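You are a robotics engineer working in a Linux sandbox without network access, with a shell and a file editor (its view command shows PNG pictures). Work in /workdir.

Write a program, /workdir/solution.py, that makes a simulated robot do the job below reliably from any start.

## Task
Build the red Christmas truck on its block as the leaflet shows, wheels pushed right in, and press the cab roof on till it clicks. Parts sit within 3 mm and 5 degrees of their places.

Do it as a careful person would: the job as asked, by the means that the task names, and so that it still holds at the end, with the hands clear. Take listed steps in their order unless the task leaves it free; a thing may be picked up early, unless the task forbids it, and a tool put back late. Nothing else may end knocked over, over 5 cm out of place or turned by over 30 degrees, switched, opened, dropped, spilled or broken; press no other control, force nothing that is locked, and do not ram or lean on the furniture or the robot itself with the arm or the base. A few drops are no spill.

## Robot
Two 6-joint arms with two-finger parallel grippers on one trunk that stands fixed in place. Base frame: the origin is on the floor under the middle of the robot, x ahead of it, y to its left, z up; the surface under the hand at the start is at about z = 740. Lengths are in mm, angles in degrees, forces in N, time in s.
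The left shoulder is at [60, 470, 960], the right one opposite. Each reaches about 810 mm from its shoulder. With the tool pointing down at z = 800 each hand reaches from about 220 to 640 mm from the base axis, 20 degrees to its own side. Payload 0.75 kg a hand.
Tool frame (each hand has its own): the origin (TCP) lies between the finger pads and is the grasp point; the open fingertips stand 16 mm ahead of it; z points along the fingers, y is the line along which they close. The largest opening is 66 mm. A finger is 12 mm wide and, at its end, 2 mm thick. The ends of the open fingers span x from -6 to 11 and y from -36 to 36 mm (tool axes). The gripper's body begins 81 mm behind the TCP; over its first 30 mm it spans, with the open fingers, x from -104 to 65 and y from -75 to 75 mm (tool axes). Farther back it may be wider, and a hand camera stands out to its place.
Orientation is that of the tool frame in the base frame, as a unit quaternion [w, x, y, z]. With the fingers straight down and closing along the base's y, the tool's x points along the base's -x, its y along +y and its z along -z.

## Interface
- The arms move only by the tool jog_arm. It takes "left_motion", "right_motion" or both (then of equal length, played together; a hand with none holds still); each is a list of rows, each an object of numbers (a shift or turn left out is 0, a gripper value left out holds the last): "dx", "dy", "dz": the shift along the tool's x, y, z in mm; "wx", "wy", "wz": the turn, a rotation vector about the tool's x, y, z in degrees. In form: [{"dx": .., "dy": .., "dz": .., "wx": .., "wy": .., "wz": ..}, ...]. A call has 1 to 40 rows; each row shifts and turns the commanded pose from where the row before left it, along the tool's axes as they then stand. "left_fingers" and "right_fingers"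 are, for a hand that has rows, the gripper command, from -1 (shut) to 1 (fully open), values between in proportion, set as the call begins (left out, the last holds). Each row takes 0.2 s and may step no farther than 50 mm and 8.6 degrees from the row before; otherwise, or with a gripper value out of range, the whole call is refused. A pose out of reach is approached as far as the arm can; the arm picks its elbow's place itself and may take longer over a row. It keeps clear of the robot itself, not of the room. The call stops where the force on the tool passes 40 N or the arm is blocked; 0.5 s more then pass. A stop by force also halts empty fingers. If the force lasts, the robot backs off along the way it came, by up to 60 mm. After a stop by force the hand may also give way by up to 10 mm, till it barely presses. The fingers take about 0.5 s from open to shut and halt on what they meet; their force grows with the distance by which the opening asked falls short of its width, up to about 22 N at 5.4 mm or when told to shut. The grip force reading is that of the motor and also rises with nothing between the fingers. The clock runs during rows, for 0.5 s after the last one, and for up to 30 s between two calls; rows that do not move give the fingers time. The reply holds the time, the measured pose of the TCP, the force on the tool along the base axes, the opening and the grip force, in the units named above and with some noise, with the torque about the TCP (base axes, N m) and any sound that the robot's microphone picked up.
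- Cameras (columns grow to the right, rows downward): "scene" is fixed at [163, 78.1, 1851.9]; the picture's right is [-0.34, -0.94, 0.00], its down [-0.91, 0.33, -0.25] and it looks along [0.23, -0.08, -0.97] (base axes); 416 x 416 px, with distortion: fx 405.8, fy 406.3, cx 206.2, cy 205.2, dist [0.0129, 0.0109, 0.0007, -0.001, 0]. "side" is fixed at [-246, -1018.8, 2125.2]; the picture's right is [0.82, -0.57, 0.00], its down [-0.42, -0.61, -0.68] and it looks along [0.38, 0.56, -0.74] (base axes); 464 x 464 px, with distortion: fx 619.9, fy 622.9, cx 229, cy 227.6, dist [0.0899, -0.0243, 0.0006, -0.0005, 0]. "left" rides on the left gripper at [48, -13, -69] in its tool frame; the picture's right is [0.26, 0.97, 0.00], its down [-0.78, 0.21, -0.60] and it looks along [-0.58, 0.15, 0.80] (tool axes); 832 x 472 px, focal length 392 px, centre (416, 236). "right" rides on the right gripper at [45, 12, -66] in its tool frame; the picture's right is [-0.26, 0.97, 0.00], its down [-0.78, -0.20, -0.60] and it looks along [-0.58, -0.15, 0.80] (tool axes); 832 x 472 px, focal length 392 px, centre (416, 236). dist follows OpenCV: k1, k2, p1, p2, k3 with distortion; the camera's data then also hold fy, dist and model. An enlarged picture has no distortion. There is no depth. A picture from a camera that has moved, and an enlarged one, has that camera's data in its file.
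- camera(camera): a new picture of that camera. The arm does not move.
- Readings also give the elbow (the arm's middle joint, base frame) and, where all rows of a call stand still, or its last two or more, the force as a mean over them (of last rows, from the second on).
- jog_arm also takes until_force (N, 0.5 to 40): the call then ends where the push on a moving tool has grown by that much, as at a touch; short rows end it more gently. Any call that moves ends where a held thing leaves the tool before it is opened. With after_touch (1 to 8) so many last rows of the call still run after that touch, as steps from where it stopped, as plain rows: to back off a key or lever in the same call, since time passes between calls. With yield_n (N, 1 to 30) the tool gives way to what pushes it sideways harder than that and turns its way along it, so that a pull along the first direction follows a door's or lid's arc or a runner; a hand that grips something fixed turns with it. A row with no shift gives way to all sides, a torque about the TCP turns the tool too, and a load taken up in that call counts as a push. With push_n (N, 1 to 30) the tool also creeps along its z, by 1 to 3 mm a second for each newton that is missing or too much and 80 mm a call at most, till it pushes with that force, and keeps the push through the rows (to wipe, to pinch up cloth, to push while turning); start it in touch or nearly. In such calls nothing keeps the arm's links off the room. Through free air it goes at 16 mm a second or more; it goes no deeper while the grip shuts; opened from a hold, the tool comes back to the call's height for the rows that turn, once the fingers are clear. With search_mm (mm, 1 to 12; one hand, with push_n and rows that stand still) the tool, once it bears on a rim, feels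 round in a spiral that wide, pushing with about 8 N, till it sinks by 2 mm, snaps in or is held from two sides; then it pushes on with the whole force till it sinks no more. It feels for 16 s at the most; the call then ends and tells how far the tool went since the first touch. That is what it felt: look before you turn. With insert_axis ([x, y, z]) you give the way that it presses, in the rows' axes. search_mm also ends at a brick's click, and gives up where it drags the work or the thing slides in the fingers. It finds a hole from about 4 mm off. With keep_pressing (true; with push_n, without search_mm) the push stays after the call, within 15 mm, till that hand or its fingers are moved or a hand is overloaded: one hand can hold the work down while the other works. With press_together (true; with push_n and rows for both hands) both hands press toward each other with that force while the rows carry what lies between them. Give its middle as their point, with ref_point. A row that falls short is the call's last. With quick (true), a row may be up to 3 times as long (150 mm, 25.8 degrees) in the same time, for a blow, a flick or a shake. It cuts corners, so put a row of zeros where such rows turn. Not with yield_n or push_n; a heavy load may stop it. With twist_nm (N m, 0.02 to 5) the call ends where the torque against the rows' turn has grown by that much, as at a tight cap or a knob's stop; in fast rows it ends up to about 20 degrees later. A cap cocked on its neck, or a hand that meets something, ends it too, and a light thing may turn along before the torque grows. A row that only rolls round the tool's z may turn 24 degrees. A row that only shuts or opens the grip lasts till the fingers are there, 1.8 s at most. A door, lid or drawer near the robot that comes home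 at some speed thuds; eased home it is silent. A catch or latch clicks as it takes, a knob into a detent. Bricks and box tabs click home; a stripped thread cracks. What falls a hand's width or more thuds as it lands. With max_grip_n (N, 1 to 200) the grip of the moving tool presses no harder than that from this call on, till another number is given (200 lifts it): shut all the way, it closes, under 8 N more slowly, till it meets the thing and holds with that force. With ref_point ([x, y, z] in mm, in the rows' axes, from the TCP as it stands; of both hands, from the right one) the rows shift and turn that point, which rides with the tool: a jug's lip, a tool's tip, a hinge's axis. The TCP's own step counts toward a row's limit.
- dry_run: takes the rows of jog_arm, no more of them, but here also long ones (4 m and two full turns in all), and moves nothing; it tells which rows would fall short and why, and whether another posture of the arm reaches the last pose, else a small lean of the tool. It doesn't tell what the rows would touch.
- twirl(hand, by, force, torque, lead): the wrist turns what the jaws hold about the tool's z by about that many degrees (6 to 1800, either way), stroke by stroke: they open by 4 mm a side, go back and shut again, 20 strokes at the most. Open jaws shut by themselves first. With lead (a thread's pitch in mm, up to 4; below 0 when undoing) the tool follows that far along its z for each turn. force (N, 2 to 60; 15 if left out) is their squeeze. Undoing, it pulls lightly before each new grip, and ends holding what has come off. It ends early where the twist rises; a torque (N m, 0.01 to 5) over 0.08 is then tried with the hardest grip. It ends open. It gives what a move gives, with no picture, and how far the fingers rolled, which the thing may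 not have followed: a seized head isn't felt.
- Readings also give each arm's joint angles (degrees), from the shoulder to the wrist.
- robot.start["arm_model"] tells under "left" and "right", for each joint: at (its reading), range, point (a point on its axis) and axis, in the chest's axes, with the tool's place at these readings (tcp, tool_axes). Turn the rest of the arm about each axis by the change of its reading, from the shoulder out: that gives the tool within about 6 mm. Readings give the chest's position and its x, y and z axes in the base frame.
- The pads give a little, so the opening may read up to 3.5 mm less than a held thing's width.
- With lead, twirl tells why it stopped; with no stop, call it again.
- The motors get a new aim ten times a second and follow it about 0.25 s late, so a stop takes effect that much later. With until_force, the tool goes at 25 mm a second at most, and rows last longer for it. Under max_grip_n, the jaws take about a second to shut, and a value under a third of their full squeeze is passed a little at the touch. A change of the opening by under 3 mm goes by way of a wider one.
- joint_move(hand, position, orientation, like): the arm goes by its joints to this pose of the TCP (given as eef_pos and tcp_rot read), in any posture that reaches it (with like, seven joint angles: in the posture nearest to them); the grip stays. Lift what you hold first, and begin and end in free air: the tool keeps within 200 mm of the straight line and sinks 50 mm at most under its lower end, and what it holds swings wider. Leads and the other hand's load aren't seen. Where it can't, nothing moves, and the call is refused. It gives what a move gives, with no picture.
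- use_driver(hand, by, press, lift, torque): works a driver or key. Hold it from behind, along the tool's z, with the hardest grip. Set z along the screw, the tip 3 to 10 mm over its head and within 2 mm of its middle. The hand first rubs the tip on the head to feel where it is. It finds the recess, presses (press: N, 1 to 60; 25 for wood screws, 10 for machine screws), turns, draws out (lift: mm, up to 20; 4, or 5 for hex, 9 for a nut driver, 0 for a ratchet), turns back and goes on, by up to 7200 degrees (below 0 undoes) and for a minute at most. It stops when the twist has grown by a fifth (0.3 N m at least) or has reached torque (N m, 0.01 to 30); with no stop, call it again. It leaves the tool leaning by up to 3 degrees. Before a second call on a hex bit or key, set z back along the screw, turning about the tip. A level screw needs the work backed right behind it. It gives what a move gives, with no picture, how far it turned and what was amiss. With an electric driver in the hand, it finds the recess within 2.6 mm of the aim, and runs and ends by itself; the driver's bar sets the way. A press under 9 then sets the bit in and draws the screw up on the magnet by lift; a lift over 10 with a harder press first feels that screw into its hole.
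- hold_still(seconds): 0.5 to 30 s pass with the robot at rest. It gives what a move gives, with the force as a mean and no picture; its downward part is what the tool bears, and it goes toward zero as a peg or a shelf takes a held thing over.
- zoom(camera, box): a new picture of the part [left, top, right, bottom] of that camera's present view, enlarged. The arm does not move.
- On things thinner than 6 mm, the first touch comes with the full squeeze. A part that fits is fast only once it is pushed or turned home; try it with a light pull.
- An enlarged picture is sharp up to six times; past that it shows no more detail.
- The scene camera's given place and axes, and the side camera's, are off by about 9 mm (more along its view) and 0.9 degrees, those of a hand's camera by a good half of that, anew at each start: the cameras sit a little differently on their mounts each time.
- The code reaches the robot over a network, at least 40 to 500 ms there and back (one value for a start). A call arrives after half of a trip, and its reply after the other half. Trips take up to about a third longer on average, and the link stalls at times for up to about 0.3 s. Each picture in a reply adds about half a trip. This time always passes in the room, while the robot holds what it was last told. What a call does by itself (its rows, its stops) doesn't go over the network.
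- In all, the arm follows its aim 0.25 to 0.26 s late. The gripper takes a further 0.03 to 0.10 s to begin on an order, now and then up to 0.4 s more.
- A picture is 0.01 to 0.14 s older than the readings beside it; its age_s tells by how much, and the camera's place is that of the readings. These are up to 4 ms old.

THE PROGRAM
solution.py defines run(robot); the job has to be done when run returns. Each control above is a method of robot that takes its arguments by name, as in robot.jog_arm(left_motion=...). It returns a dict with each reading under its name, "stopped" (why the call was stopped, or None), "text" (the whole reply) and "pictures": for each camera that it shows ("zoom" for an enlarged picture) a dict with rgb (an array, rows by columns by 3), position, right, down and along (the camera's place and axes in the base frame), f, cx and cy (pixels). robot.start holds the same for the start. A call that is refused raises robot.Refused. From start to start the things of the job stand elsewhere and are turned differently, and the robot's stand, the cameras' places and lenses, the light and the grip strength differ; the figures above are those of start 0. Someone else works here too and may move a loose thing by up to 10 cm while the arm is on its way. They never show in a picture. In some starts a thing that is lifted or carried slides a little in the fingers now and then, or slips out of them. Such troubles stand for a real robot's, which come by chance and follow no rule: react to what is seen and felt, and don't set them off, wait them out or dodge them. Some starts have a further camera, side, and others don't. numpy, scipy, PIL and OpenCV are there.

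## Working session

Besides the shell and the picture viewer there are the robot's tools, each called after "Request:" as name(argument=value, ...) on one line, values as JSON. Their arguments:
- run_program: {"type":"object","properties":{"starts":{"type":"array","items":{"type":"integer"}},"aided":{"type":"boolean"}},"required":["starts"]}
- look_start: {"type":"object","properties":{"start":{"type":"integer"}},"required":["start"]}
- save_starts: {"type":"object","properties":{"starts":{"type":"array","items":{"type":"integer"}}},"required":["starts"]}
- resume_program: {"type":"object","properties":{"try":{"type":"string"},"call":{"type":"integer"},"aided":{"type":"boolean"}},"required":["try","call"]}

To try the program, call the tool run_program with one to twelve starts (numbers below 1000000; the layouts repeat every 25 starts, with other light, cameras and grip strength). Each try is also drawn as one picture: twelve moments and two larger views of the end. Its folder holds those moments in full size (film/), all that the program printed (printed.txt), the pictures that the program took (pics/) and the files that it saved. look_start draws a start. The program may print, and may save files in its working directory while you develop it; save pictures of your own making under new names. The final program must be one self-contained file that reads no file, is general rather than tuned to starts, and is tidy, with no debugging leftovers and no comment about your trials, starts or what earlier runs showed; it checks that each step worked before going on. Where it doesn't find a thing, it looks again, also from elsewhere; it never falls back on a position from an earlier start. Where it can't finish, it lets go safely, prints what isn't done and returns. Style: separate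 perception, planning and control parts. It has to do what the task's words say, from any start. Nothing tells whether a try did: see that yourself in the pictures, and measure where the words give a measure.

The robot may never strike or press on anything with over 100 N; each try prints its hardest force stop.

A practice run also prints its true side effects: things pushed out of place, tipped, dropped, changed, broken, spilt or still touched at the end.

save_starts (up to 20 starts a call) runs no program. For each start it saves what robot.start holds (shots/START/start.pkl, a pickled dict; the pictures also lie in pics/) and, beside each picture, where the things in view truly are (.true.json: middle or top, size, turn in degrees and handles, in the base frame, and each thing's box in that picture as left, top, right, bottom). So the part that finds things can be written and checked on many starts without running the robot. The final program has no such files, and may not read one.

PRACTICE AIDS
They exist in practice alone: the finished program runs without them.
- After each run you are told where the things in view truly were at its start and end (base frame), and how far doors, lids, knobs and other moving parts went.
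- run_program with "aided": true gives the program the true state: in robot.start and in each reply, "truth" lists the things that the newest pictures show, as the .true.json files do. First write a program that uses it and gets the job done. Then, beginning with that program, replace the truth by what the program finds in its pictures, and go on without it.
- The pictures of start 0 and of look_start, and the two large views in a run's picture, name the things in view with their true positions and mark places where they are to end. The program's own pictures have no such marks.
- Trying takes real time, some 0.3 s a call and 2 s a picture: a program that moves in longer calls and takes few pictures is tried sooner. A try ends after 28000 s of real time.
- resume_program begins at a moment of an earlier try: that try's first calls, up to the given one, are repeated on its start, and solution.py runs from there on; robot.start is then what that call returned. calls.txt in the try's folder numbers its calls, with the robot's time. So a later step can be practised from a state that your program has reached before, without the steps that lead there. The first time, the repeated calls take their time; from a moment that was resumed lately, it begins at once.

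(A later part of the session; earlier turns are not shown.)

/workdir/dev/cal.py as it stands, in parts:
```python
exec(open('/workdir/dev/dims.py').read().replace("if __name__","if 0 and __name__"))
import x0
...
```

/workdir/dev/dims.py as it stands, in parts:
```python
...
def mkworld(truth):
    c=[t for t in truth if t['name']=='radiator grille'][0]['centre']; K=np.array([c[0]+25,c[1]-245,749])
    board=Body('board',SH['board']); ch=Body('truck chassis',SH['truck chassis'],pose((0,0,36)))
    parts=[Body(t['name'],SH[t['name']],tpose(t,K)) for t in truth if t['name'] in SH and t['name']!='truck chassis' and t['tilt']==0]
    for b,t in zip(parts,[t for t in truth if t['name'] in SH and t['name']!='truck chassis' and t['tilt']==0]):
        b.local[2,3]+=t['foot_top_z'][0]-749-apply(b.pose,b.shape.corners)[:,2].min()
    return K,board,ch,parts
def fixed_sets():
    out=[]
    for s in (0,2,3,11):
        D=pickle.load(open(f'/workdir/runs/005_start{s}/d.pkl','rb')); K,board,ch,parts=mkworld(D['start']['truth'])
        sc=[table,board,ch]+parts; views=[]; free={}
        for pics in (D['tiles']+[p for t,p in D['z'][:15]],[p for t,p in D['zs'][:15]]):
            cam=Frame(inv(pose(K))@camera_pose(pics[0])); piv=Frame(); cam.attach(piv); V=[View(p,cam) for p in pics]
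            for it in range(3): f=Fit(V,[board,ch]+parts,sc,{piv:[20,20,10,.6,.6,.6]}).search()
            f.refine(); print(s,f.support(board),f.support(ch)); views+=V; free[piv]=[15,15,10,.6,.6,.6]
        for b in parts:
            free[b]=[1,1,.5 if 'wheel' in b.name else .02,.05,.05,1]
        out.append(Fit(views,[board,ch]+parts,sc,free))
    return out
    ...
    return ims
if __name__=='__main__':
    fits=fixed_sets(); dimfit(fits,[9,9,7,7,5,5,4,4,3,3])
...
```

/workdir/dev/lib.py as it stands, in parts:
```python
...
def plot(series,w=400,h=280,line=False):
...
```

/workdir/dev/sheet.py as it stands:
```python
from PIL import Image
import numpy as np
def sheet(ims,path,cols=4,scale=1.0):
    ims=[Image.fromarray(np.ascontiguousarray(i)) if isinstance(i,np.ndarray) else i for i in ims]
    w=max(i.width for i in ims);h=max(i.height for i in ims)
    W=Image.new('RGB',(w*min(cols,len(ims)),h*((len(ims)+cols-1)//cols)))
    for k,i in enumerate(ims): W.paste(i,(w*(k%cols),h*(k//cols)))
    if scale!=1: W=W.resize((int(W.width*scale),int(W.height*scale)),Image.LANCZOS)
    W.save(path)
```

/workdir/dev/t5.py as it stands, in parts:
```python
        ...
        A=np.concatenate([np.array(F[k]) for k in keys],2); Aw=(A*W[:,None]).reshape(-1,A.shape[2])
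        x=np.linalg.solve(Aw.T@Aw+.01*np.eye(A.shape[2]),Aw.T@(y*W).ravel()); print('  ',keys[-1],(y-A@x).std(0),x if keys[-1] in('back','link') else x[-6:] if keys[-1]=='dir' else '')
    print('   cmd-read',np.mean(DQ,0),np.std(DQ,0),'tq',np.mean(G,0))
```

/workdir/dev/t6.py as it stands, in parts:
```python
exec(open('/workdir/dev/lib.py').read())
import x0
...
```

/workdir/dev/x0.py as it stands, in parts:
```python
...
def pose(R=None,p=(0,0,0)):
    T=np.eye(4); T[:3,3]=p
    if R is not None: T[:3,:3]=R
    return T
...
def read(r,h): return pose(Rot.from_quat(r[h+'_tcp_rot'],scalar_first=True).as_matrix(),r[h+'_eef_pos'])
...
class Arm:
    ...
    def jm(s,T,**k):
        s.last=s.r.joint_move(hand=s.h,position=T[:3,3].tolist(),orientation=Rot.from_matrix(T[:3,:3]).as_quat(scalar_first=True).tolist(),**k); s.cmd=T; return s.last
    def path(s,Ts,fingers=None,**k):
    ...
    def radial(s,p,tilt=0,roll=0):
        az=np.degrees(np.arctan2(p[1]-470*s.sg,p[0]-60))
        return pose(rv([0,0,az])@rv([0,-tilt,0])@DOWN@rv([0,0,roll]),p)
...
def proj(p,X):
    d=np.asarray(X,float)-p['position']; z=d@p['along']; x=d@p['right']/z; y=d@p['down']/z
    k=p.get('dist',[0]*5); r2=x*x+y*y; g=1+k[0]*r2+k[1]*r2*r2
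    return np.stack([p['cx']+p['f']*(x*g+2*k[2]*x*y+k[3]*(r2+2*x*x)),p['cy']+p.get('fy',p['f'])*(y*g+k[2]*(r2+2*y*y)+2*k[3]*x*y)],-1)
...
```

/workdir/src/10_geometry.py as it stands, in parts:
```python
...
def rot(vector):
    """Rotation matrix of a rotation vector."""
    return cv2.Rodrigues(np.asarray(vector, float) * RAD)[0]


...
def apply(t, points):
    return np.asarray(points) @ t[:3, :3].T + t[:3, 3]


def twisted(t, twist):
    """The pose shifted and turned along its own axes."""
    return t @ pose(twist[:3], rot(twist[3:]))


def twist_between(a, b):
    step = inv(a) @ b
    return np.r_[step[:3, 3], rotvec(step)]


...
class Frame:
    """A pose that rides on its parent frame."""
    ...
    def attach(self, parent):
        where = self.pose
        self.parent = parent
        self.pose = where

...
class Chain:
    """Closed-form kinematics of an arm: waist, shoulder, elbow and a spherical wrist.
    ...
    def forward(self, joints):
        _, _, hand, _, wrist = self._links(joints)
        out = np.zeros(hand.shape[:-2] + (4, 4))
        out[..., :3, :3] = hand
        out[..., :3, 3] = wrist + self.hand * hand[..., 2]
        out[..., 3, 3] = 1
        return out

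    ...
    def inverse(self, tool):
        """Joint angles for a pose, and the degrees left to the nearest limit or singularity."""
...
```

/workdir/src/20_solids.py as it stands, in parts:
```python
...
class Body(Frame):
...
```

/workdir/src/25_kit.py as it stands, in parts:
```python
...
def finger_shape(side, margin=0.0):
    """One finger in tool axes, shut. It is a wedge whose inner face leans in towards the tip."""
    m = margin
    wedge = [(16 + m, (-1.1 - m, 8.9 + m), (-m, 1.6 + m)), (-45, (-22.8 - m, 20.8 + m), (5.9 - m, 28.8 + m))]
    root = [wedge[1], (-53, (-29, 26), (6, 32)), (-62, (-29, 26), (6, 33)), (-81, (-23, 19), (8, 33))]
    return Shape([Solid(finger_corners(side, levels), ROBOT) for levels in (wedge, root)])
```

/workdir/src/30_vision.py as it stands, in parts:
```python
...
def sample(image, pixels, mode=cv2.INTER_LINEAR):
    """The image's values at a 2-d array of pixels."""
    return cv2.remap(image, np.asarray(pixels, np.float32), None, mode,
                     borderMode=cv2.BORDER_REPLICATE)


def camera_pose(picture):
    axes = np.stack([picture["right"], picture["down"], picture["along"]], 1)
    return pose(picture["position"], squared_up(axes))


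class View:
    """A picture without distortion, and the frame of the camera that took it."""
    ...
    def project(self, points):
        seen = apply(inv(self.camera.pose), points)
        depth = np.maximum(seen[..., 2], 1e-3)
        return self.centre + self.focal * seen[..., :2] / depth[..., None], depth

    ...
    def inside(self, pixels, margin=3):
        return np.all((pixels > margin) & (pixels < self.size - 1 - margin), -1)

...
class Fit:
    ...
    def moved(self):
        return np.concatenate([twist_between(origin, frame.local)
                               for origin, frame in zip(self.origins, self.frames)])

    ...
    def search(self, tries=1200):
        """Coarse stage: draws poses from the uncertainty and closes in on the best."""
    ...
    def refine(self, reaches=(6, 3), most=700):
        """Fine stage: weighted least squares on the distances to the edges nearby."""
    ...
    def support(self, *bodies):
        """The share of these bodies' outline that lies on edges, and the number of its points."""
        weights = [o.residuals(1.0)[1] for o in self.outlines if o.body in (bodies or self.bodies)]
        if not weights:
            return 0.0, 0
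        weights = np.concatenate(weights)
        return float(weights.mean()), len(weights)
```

View /tmp/a.png

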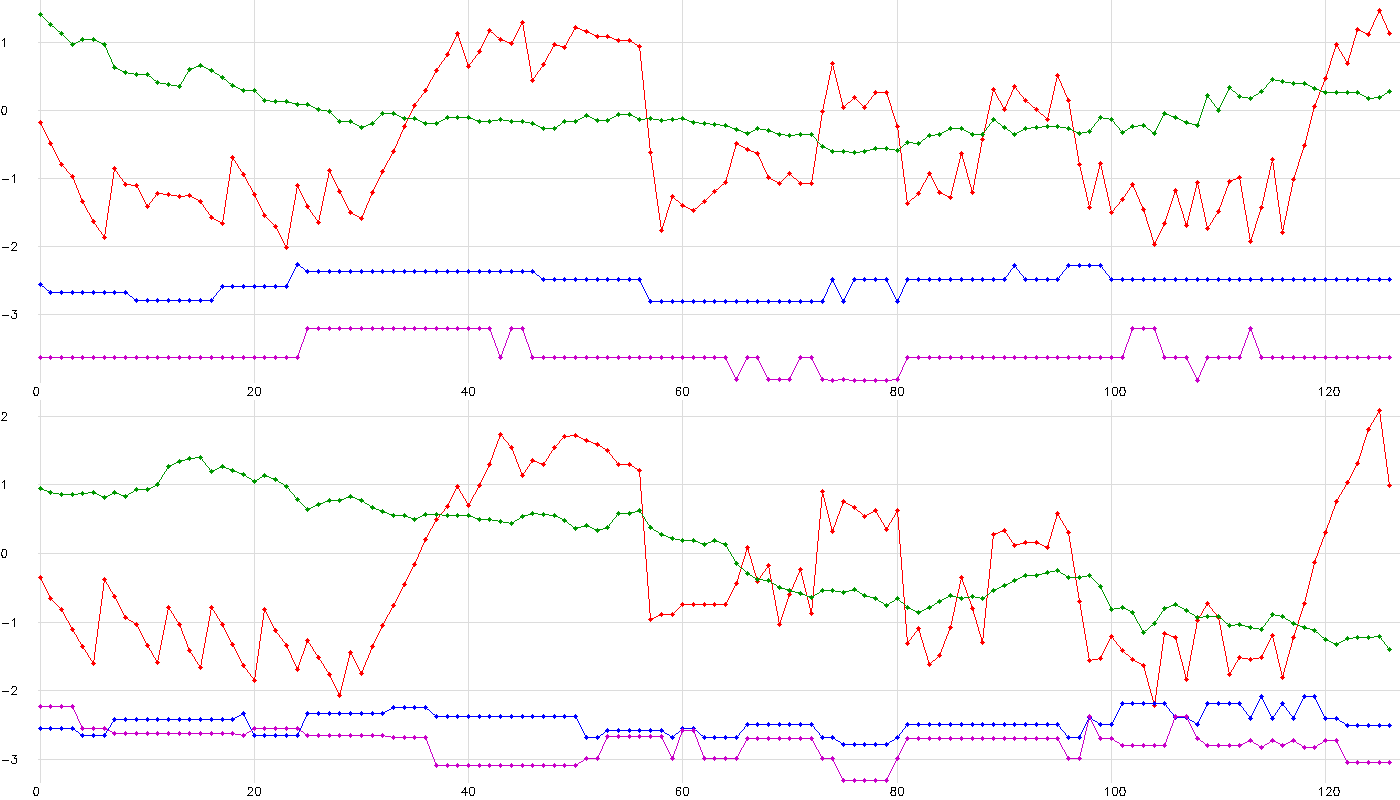

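```bash
cd /workdir
cat > /tmp/t9.py <<'EOF'
exec(open('/workdir/dev/lib.py').read())
import x0
S,Q0,L,G=pickle.load(open(f'runs/009_start10/d.pkl','rb')); ims=[]
for i,(r,ps) in enumerate(G):
    tool=Frame(x0.read(r,'left')); v=View(ps[0],Frame(camera_pose(ps[0])))
    b=[Body('f',finger_shape(sg),pose((0,sg*33,0)),tool) for sg in (1,-1)]
    sg=[12,12,12,.5,.5,2]; sg[1 if i!=1 else 0]=1; sg[4 if i!=1 else 3]=3
    f=Fit([v],b,b,{tool:sg}).search(4000).refine((10,6,3)); print(f.moved(),f.support())
    zz,uu=np.meshgrid(np.arange(-290,30,.25),np.arange(-125,85,.25)); P=np.stack([uu,0*uu,zz] if i!=1 else [0*uu,uu+20,zz],-1)
    im=sample((255*(v.rgb/255)**.55).astype('uint8'),v.project(apply(tool.pose,P))[0],cv2.INTER_CUBIC); o=im.copy()
    for z in range(-280,30,20): cv2.line(o,((z+290)*4,0),((z+290)*4,840),(0,255,255)); cv2.putText(im,str(z),((z+290)*4-15,14),0,.5,(0,0,255),2)
    for u in range(-120,85,20): cv2.line(o,(0,(u+125)*4),(1280,(u+125)*4),(0,255,255)); cv2.putText(im,str(u+20*(i==1)),(0,(u+125)*4),0,.5,(0,0,255),2)
    ims.append(cv2.addWeighted(im,.7,o,.3,0))
sheet(ims[:2],'/tmp/a.png',1,.85)
EOF
rm /tmp/a.png; python /tmp/t9.py
```

```text
[-39.69   0.14  -9.74  -0.56  -4.36  -0.05] (0.38567488593534555, 163)
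[  0.46 -38.44  23.01   2.67  -0.24   0.92] (0.5707136098441137, 249)
[39.79 -0.45 29.42  0.28  3.7   0.33] (0.48059660862411524, 143)
```

View /tmp/a.png

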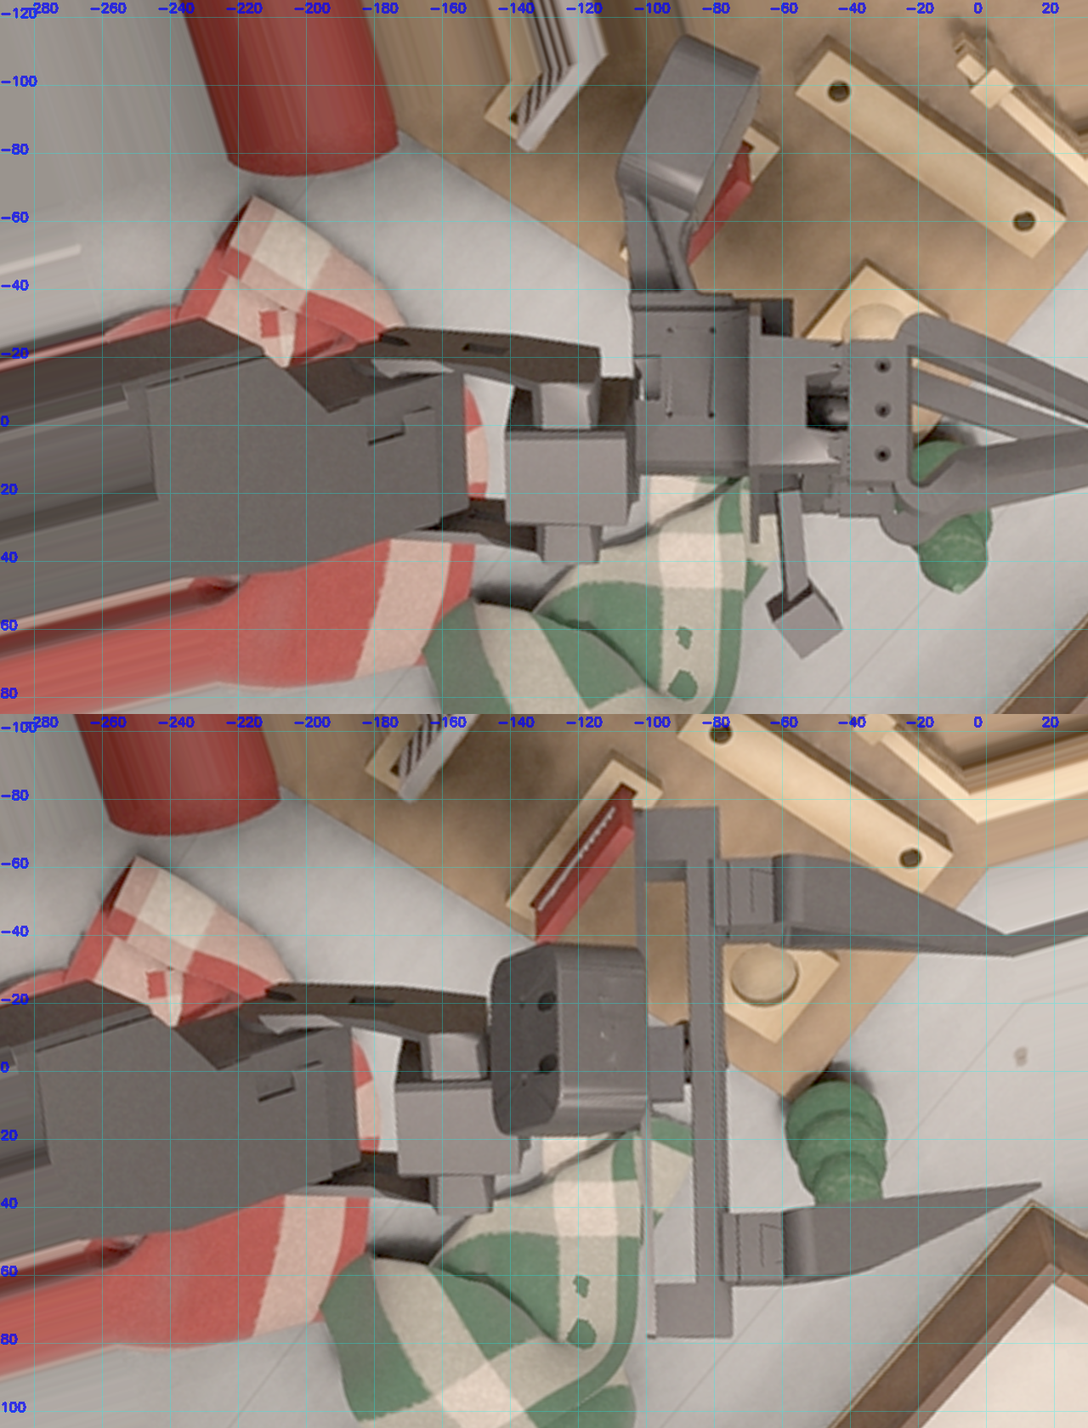

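```bash
cd /workdir
cat > solution.py <<'EOF'
import sys; sys.path.insert(0,'/workdir/dev')
import x0,pickle
exec(open('/workdir/src/10_geometry.py').read())
def run(robot):
    S=robot.start; L=[]
    arms=[x0.Arm(robot,h) for h in ('left','right')]
    for a,p,t in zip(arms,([400,190,900],[580,-130,900]),(0,35)):
        a.T0=a.radial(p,t,0); a.jm(a.T0); a.ch=Chain(S['arm_model'][a.h],pose([0,0,960])); a.q0=a.ch.inverse(a.T0)[0]
        a.dq=a.ch.inverse(pose((0,0,-1))@a.T0)[0]-a.q0; a.s=np.sign(a.dq+1e-6); print(a.dq)
    def go(tag,f,**k):
        for a in arms:
            rows=[]
            for T in f(a):
                w=twist_between(a.cmd,T); w=np.r_[w[:3].round(1),w[3:].round(2)]; a.cmd=twisted(a.cmd,w)
                rows.append(dict(zip(['dx','dy','dz','wx','wy','wz'],map(float,w))))
            k[a.h+'_motion']=rows
        r=robot.jog_arm(**k); L.append((tag,[a.cmd for a in arms],r))
        if r['stopped']: print(tag,r['stopped'])
    F=np.array([.12,.85,.45,.12,.12,.12])
    def cyc(a): return [a.ch.forward(a.q0-a.s*v) for v in (2*F+.5,2*F+.5,.5,.25,0)]
    def flat(a,Ts): return [pose(T[:3,3],a.T0[:3,:3]) for T in Ts]
    def at(a,pts): R=rot((0,0,a.q0[0])); return [pose(R@p)@a.T0 for p in pts]
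    try:
        for k in range(10): go('v1',cyc); go('d',lambda a:at(a,[(0,0,-2),(0,0,-4)]))
        for k in range(10): go('v2',lambda a:flat(a,cyc(a))); go('d',lambda a:at(a,[(0,0,-2),(0,0,-4)]))
        P=np.array([(0,-4,26),(0,4,26),(0,-3,10),(0,3,8),(0,-2,6),(0,2,4),(0,-1,2),(0,0,0)])
        for k in range(10): go('v3',lambda a:at(a,P)); go('d',lambda a:at(a,[(0,0,-2),(0,0,-4)]))
        for k in range(14): o=np.array([.25,.25,0])*k; go('v4',lambda a:at(a,P+o)); go('d',lambda a:at(a,o+[(0,0,-2),(0,0,-4)]))
        go('v5',lambda a:at(a,P+(0,0,15)))
        for k in range(25): go('v5',lambda a:at(a,[(0,0,14.5-.5*k)]))
    finally:
        pickle.dump((S,L,[a.q0 for a in arms]),open('d.pkl','wb'))
EOF
cat > /tmp/t7.py <<'EOF'
exec(open('/workdir/dev/lib.py').read())
import x0
S,L,Q=pickle.load(open(f'runs/012_start10/d.pkl','rb')); ims=[]
for i,h in enumerate(('left','right')):
    E=np.array([(x0.read(r,h)-c[i])[:3,3]@rot((0,0,Q[i][0])) for t,c,r in L]); x=np.arange(len(E))
    ims+=[plot([(x,E[:,1]),(x,E[:,0]),(x,E[:,2])],1400,400,line=True)]
sheet(ims,'/tmp/a.png',1)
EOF
```

```text
(no output)
```

Request:
run_program(starts=[10])

```text
start 10: the program ran to its end; ended at 179 s after 116 calls; force stops 0; side effects: none; picture: runs/012_start10/film.png
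truly, at the start (base frame, mm): truck wheel middle [340.0, 74.0, 771.0], turned 180.0 degrees; truck wheel middle [471.0, 67.0, 771.0], turned -104.0 degrees; bed side middle [606.0, 53.0, 766.0], turned 168.0 degrees; stake rail middle [609.0, 111.0, 771.0], turned -174.0 degrees; little fir tree middle [662.0, 248.0, 790.0], turned 150.0 degrees; truck wheel middle [340.0, -174.0, 771.0], turned 0.0 degrees; truck wheel middle [420.0, -174.0, 771.0], turned 0.0 degrees; bed side middle [536.0, -164.0, 766.0], turned -27.0 degrees; stake rail middle [372.0, -371.0, 762.0], turned -177.0 degrees; little fir tree middle [636.0, -197.0, 799.0], turned -81.0 degrees; truck hood middle [361.0, 236.0, 768.0], turned 139.0 degrees; truck cab middle [448.0, -271.0, 789.0], turned 88.0 degrees; radiator grille middle [450.0, 195.0, 773.0], turned 0.0 degrees; tailgate middle [520.0, 210.0, 773.0], turned 0.0 degrees; cab roof middle [320.0, -271.0, 756.0], turned -12.0 degrees; truck chassis middle [472.0, -50.0, 781.0], turned 0.0 degrees
truly, at the end (base frame, mm): truck wheel middle [340.0, 74.0, 771.0], turned 180.0 degrees; truck wheel middle [471.0, 67.0, 771.0], turned -104.0 degrees; bed side middle [606.0, 53.0, 766.0], turned 168.0 degrees; stake rail middle [609.0, 111.0, 771.0], turned -174.0 degrees; little fir tree middle [662.0, 248.0, 790.0], turned 150.0 degrees; truck wheel middle [340.0, -174.0, 771.0], turned 0.0 degrees; truck wheel middle [420.0, -174.0, 771.0], turned 0.0 degrees; bed side middle [536.0, -164.0, 766.0], turned -27.0 degrees; stake rail middle [372.0, -371.0, 762.0], turned -177.0 degrees; little fir tree middle [636.0, -197.0, 799.0], turned -81.0 degrees; truck hood middle [361.0, 236.0, 768.0], turned 139.0 degrees; truck cab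 middle [448.0, -271.0, 789.0], turned 88.0 degrees; radiator grille middle [450.0, 195.0, 773.0], turned 0.0 degrees; tailgate middle [520.0, 210.0, 773.0], turned 0.0 degrees; cab roof middle [320.0, -271.0, 756.0], turned -12.0 degrees; truck chassis middle [472.0, -50.0, 781.0], turned 0.0 degrees
[ 0.          0.07495499  0.08808121  0.         -0.16303621  0.        ]
[ 0.          0.07285686  0.07239913  0.         -0.14525599  0.        ]
```

```bash
cd /workdir && rm /tmp/a.png; python /tmp/t7.py
```

```text
(no output)
```

View /tmp/a.png

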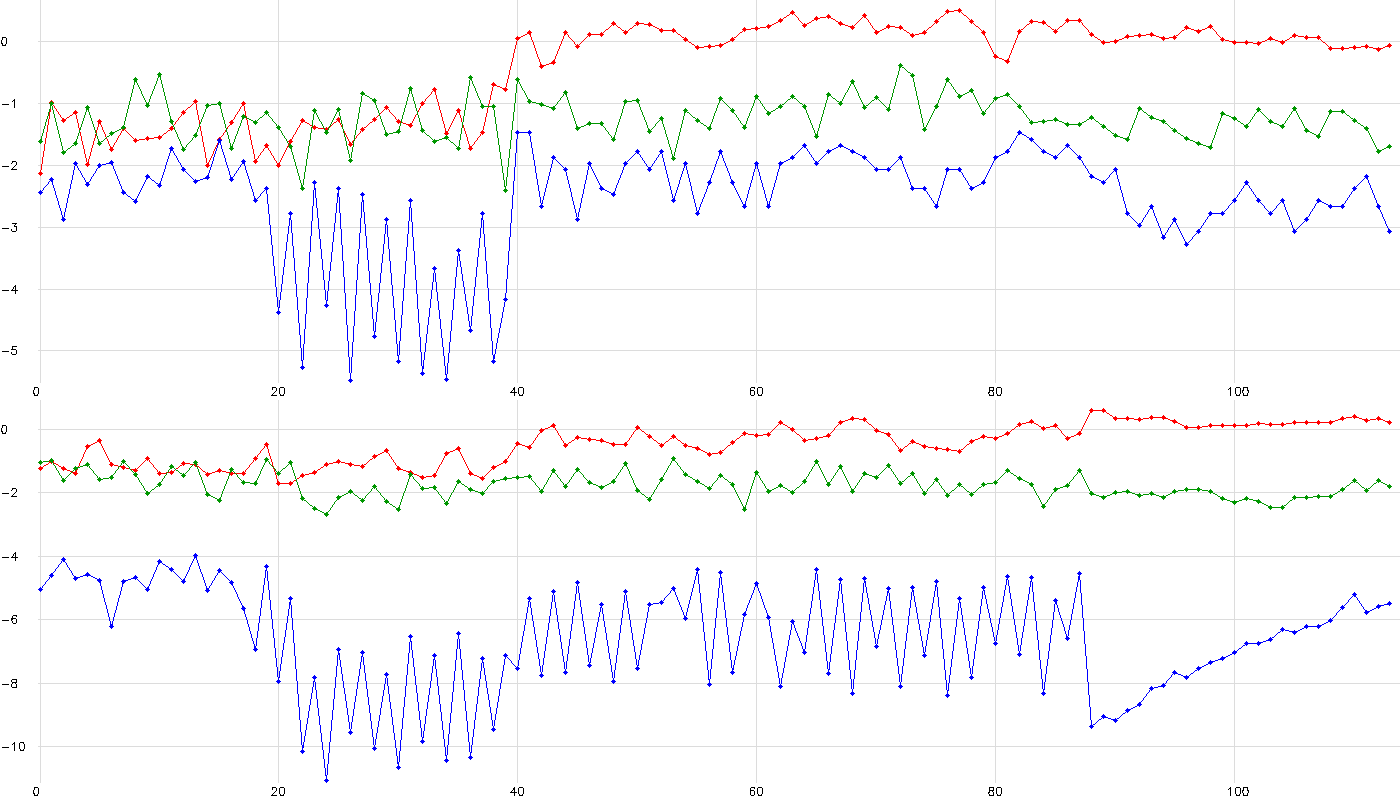

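```bash
cd /workdir
cp /tmp/cal.pkl dev/cal.pkl; sed -i "s/for keys in (.*):$/for keys in (['off','tool','base'],['off','tool','base','sag'],['off','tool','base','sag','link'],['off','tool','base','link','sag']):/; s/x if keys\[-1\] in('back','link') else x\[-6:\] if keys\[-1\]=='dir' else ''/x if len(keys)==4 else x[-7:]/" dev/t5.py; python dev/t5.py | grep -v cmd-read
```

```text
3 left raw [3.19 3.07 1.66 1.29 1.36 0.25] 0.646862380372986
   base [0.17 0.18 0.18 0.07 0.07 0.06] [-0.21  0.12  0.48 -0.01  0.02 -0.44 -0.29]
   sag [0.16 0.17 0.18 0.07 0.07 0.06] [ 0.14  0.06  0.57  0.2  -2.15 -0.21 -0.36 -0.07 -0.63 -0.1  -0.32 -0.21  0.13  0.66 -0.6   0.04 -0.4  -0.23  0.01 -0.01 -0.06 -0.19]
   link [0.15 0.18 0.18 0.06 0.07 0.06] [-0.01  0.   -0.08 -0.23  0.22 -0.6   0.04]
   sag [0.15 0.18 0.18 0.06 0.07 0.06] [ 0.22 -0.6   0.04 -0.01  0.   -0.08 -0.23]
3 right raw [4.54 4.88 5.66 2.47 2.27 5.04] 0.6034050945131025
   base [0.25 0.33 0.3  0.08 0.11 0.09] [ 1.24 -0.69  3.1   1.89  0.22  0.36 -1.62]
   sag [0.25 0.32 0.28 0.08 0.1  0.08] [ 0.96 -0.29 -0.29  2.71 -2.06  1.24 -0.29  0.04 -1.32  0.19 -0.15  1.24 -0.47  0.97  0.61  0.08  0.46 -1.86 -0.01  0.02 -0.4  -0.24]
   link [0.24 0.31 0.27 0.08 0.1  0.08] [ 0.   -0.05 -0.4  -0.17 -0.54  0.27 -0.01]
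   sag [0.24 0.31 0.27 0.08 0.1  0.08] [-0.54  0.27 -0.01  0.   -0.05 -0.4  -0.17]
10 left raw [3.7  3.89 4.97 2.5  2.97 5.14] 0.6272992494570083
   base [0.2  0.21 0.24 0.09 0.07 0.07] [ 0.63  0.31  3.08 -3.83  0.37 -0.03 -0.41]
   sag [0.18 0.2  0.22 0.08 0.07 0.07] [-1.16 -0.07  0.19  4.53  0.3   0.64 -0.25 -0.21 -1.38 -0.28 -0.09  0.64  0.39  3.85 -4.04  0.42  0.   -0.31 -0.02  0.02 -0.14 -0.29]
   link [0.18 0.2  0.22 0.08 0.07 0.07] [-0.   -0.04 -0.14 -0.25 -0.41  0.37 -0.2 ]
   sag [0.18 0.2  0.22 0.08 0.07 0.07] [-0.41  0.37 -0.2  -0.   -0.04 -0.14 -0.25]
10 right raw [3.44 3.02 2.45 1.61 1.92 1.43] 0.6863600844410277
   base [0.18 0.2  0.22 0.07 0.08 0.07] [ 0.35  0.29 -1.91 -1.99 -0.21  0.04  0.55]
   sag [0.18 0.2  0.22 0.07 0.07 0.06] [ 0.21  0.03 -0.21 -2.32  1.68  0.35 -0.34  0.02 -0.5   0.05 -0.17  0.35  0.34 -2.48 -2.2  -0.25  0.07  0.46 -0.01  0.04 -0.14 -0.15]
   link [0.17 0.19 0.23 0.07 0.07 0.06] [-0.01  0.   -0.14 -0.13 -0.26 -0.14  0.05]
   sag [0.17 0.19 0.23 0.07 0.07 0.06] [-0.26 -0.14  0.05 -0.01  0.   -0.14 -0.13]
```

```bash
cd /workdir && cat > /tmp/t8.py <<'EOF'
exec(open('/workdir/dev/lib.py').read())
import x0
ims=[]
for s in range(25):
    S=pickle.load(open(f'shots/{s}/start.pkl','rb'))
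    g=[t['centre'] for f in glob.glob(f'shots/{s}/pics/*.true.json') for t in json.load(open(f))['things'] if 'grille' in t['name']][0]
    yy,xx=np.meshgrid(np.arange(650,-650,-4.2),np.arange(520,-300,-4.2))
    p=S['pictures']['scene']; ims.append(cv2.remap(p['rgb'],x0.proj(p,np.stack([xx+g[0]+25,yy+g[1]-245,0*xx+745],-1)).astype('f4'),None,1))
sheet(ims,'/tmp/a.png',5)
EOF
rm /tmp/a.png; python /tmp/t8.py
```

```text
(no output)
```

View /tmp/a.png

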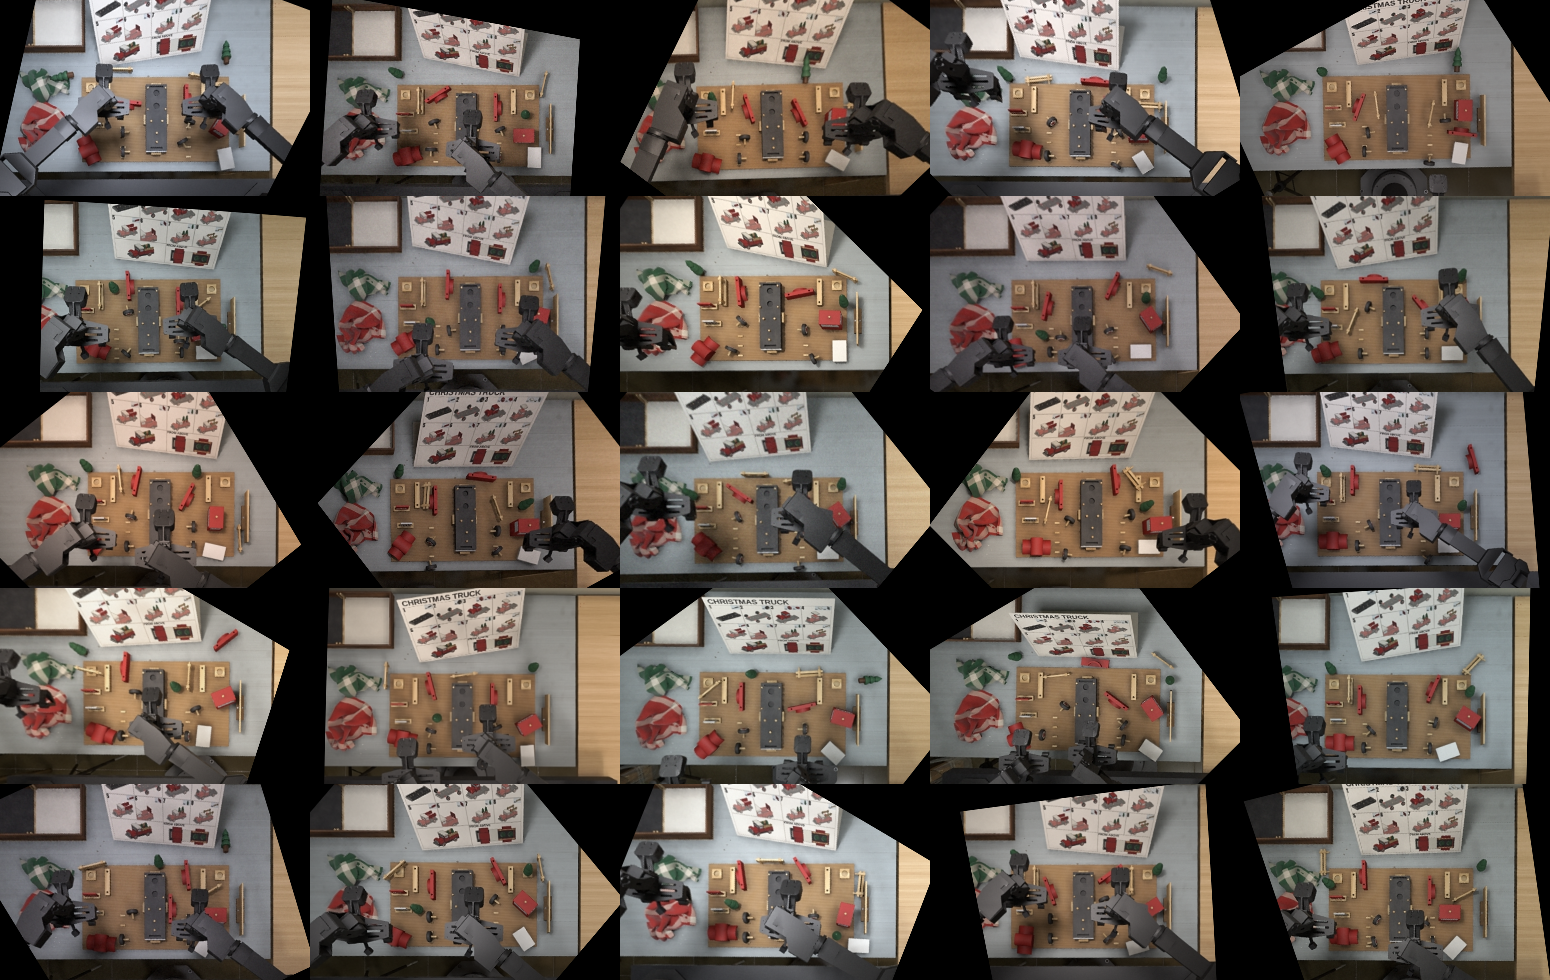

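```bash
cd /workdir && cat > /tmp/t13.py <<'EOF'
exec(open('/workdir/dev/dims.py').read().replace("if __name__","if 0 and __name__"))
ims=[]
for s in (3,11):
    D=pickle.load(open(f'/workdir/runs/005_start{s}/d.pkl','rb')); K,board,ch,parts=mkworld(D['start']['truth'])
    sc=[table,board,ch]+parts; pics=D['tiles']
    cam=Frame(inv(pose(K))@camera_pose(pics[0])); piv=Frame(); cam.attach(piv); V=[View(p,cam) for p in pics]
    for it in range(3): f=Fit(V,[board,ch]+parts,sc,{piv:[20,20,10,.6,.6,.6]}).search()
    f.refine(); print(s,len(pics),cam.pose[:3,3],list(D))
    yy,xx=np.meshgrid(np.arange(640,-520,-1.),np.arange(480,-260,-1.)); P=np.stack([xx,yy,0*xx-9],-1)
    im=np.zeros(xx.shape+(3,),'uint8')
    for v in [View(D['scene'],cam)]+V:
        u=v.project(P)[0]; m=v.inside(u); im[m]=sample(v.rgb,u)[m]
    im=(255*(im/255)**.7).astype('uint8'); o=im.copy()
    for x in range(-200,480,100): cv2.line(o,(0,480-x),(1160,480-x),(0,255,255)); cv2.putText(im,str(x),(0,480-x),0,.5,(0,0,255),2)
    for y in range(-500,640,100): cv2.line(o,(640-y,0),(640-y,740),(0,255,255)); cv2.putText(im,str(y),(640-y,730),0,.5,(0,255,255),2)
    ims.append(cv2.addWeighted(im,.75,o,.25,0))
sheet(ims,'/tmp/a.png',1)
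EOF
rm /tmp/a.png; python /tmp/t13.py
```

```text
3 12 [-342.8  -232.71 1008.57] ['start', 'scene', 'truth', 'tiles', 'z', 'zs']
11 9 [-319.03  420.69 1206.83] ['start', 'scene', 'truth', 'tiles', 'z', 'zs']
```

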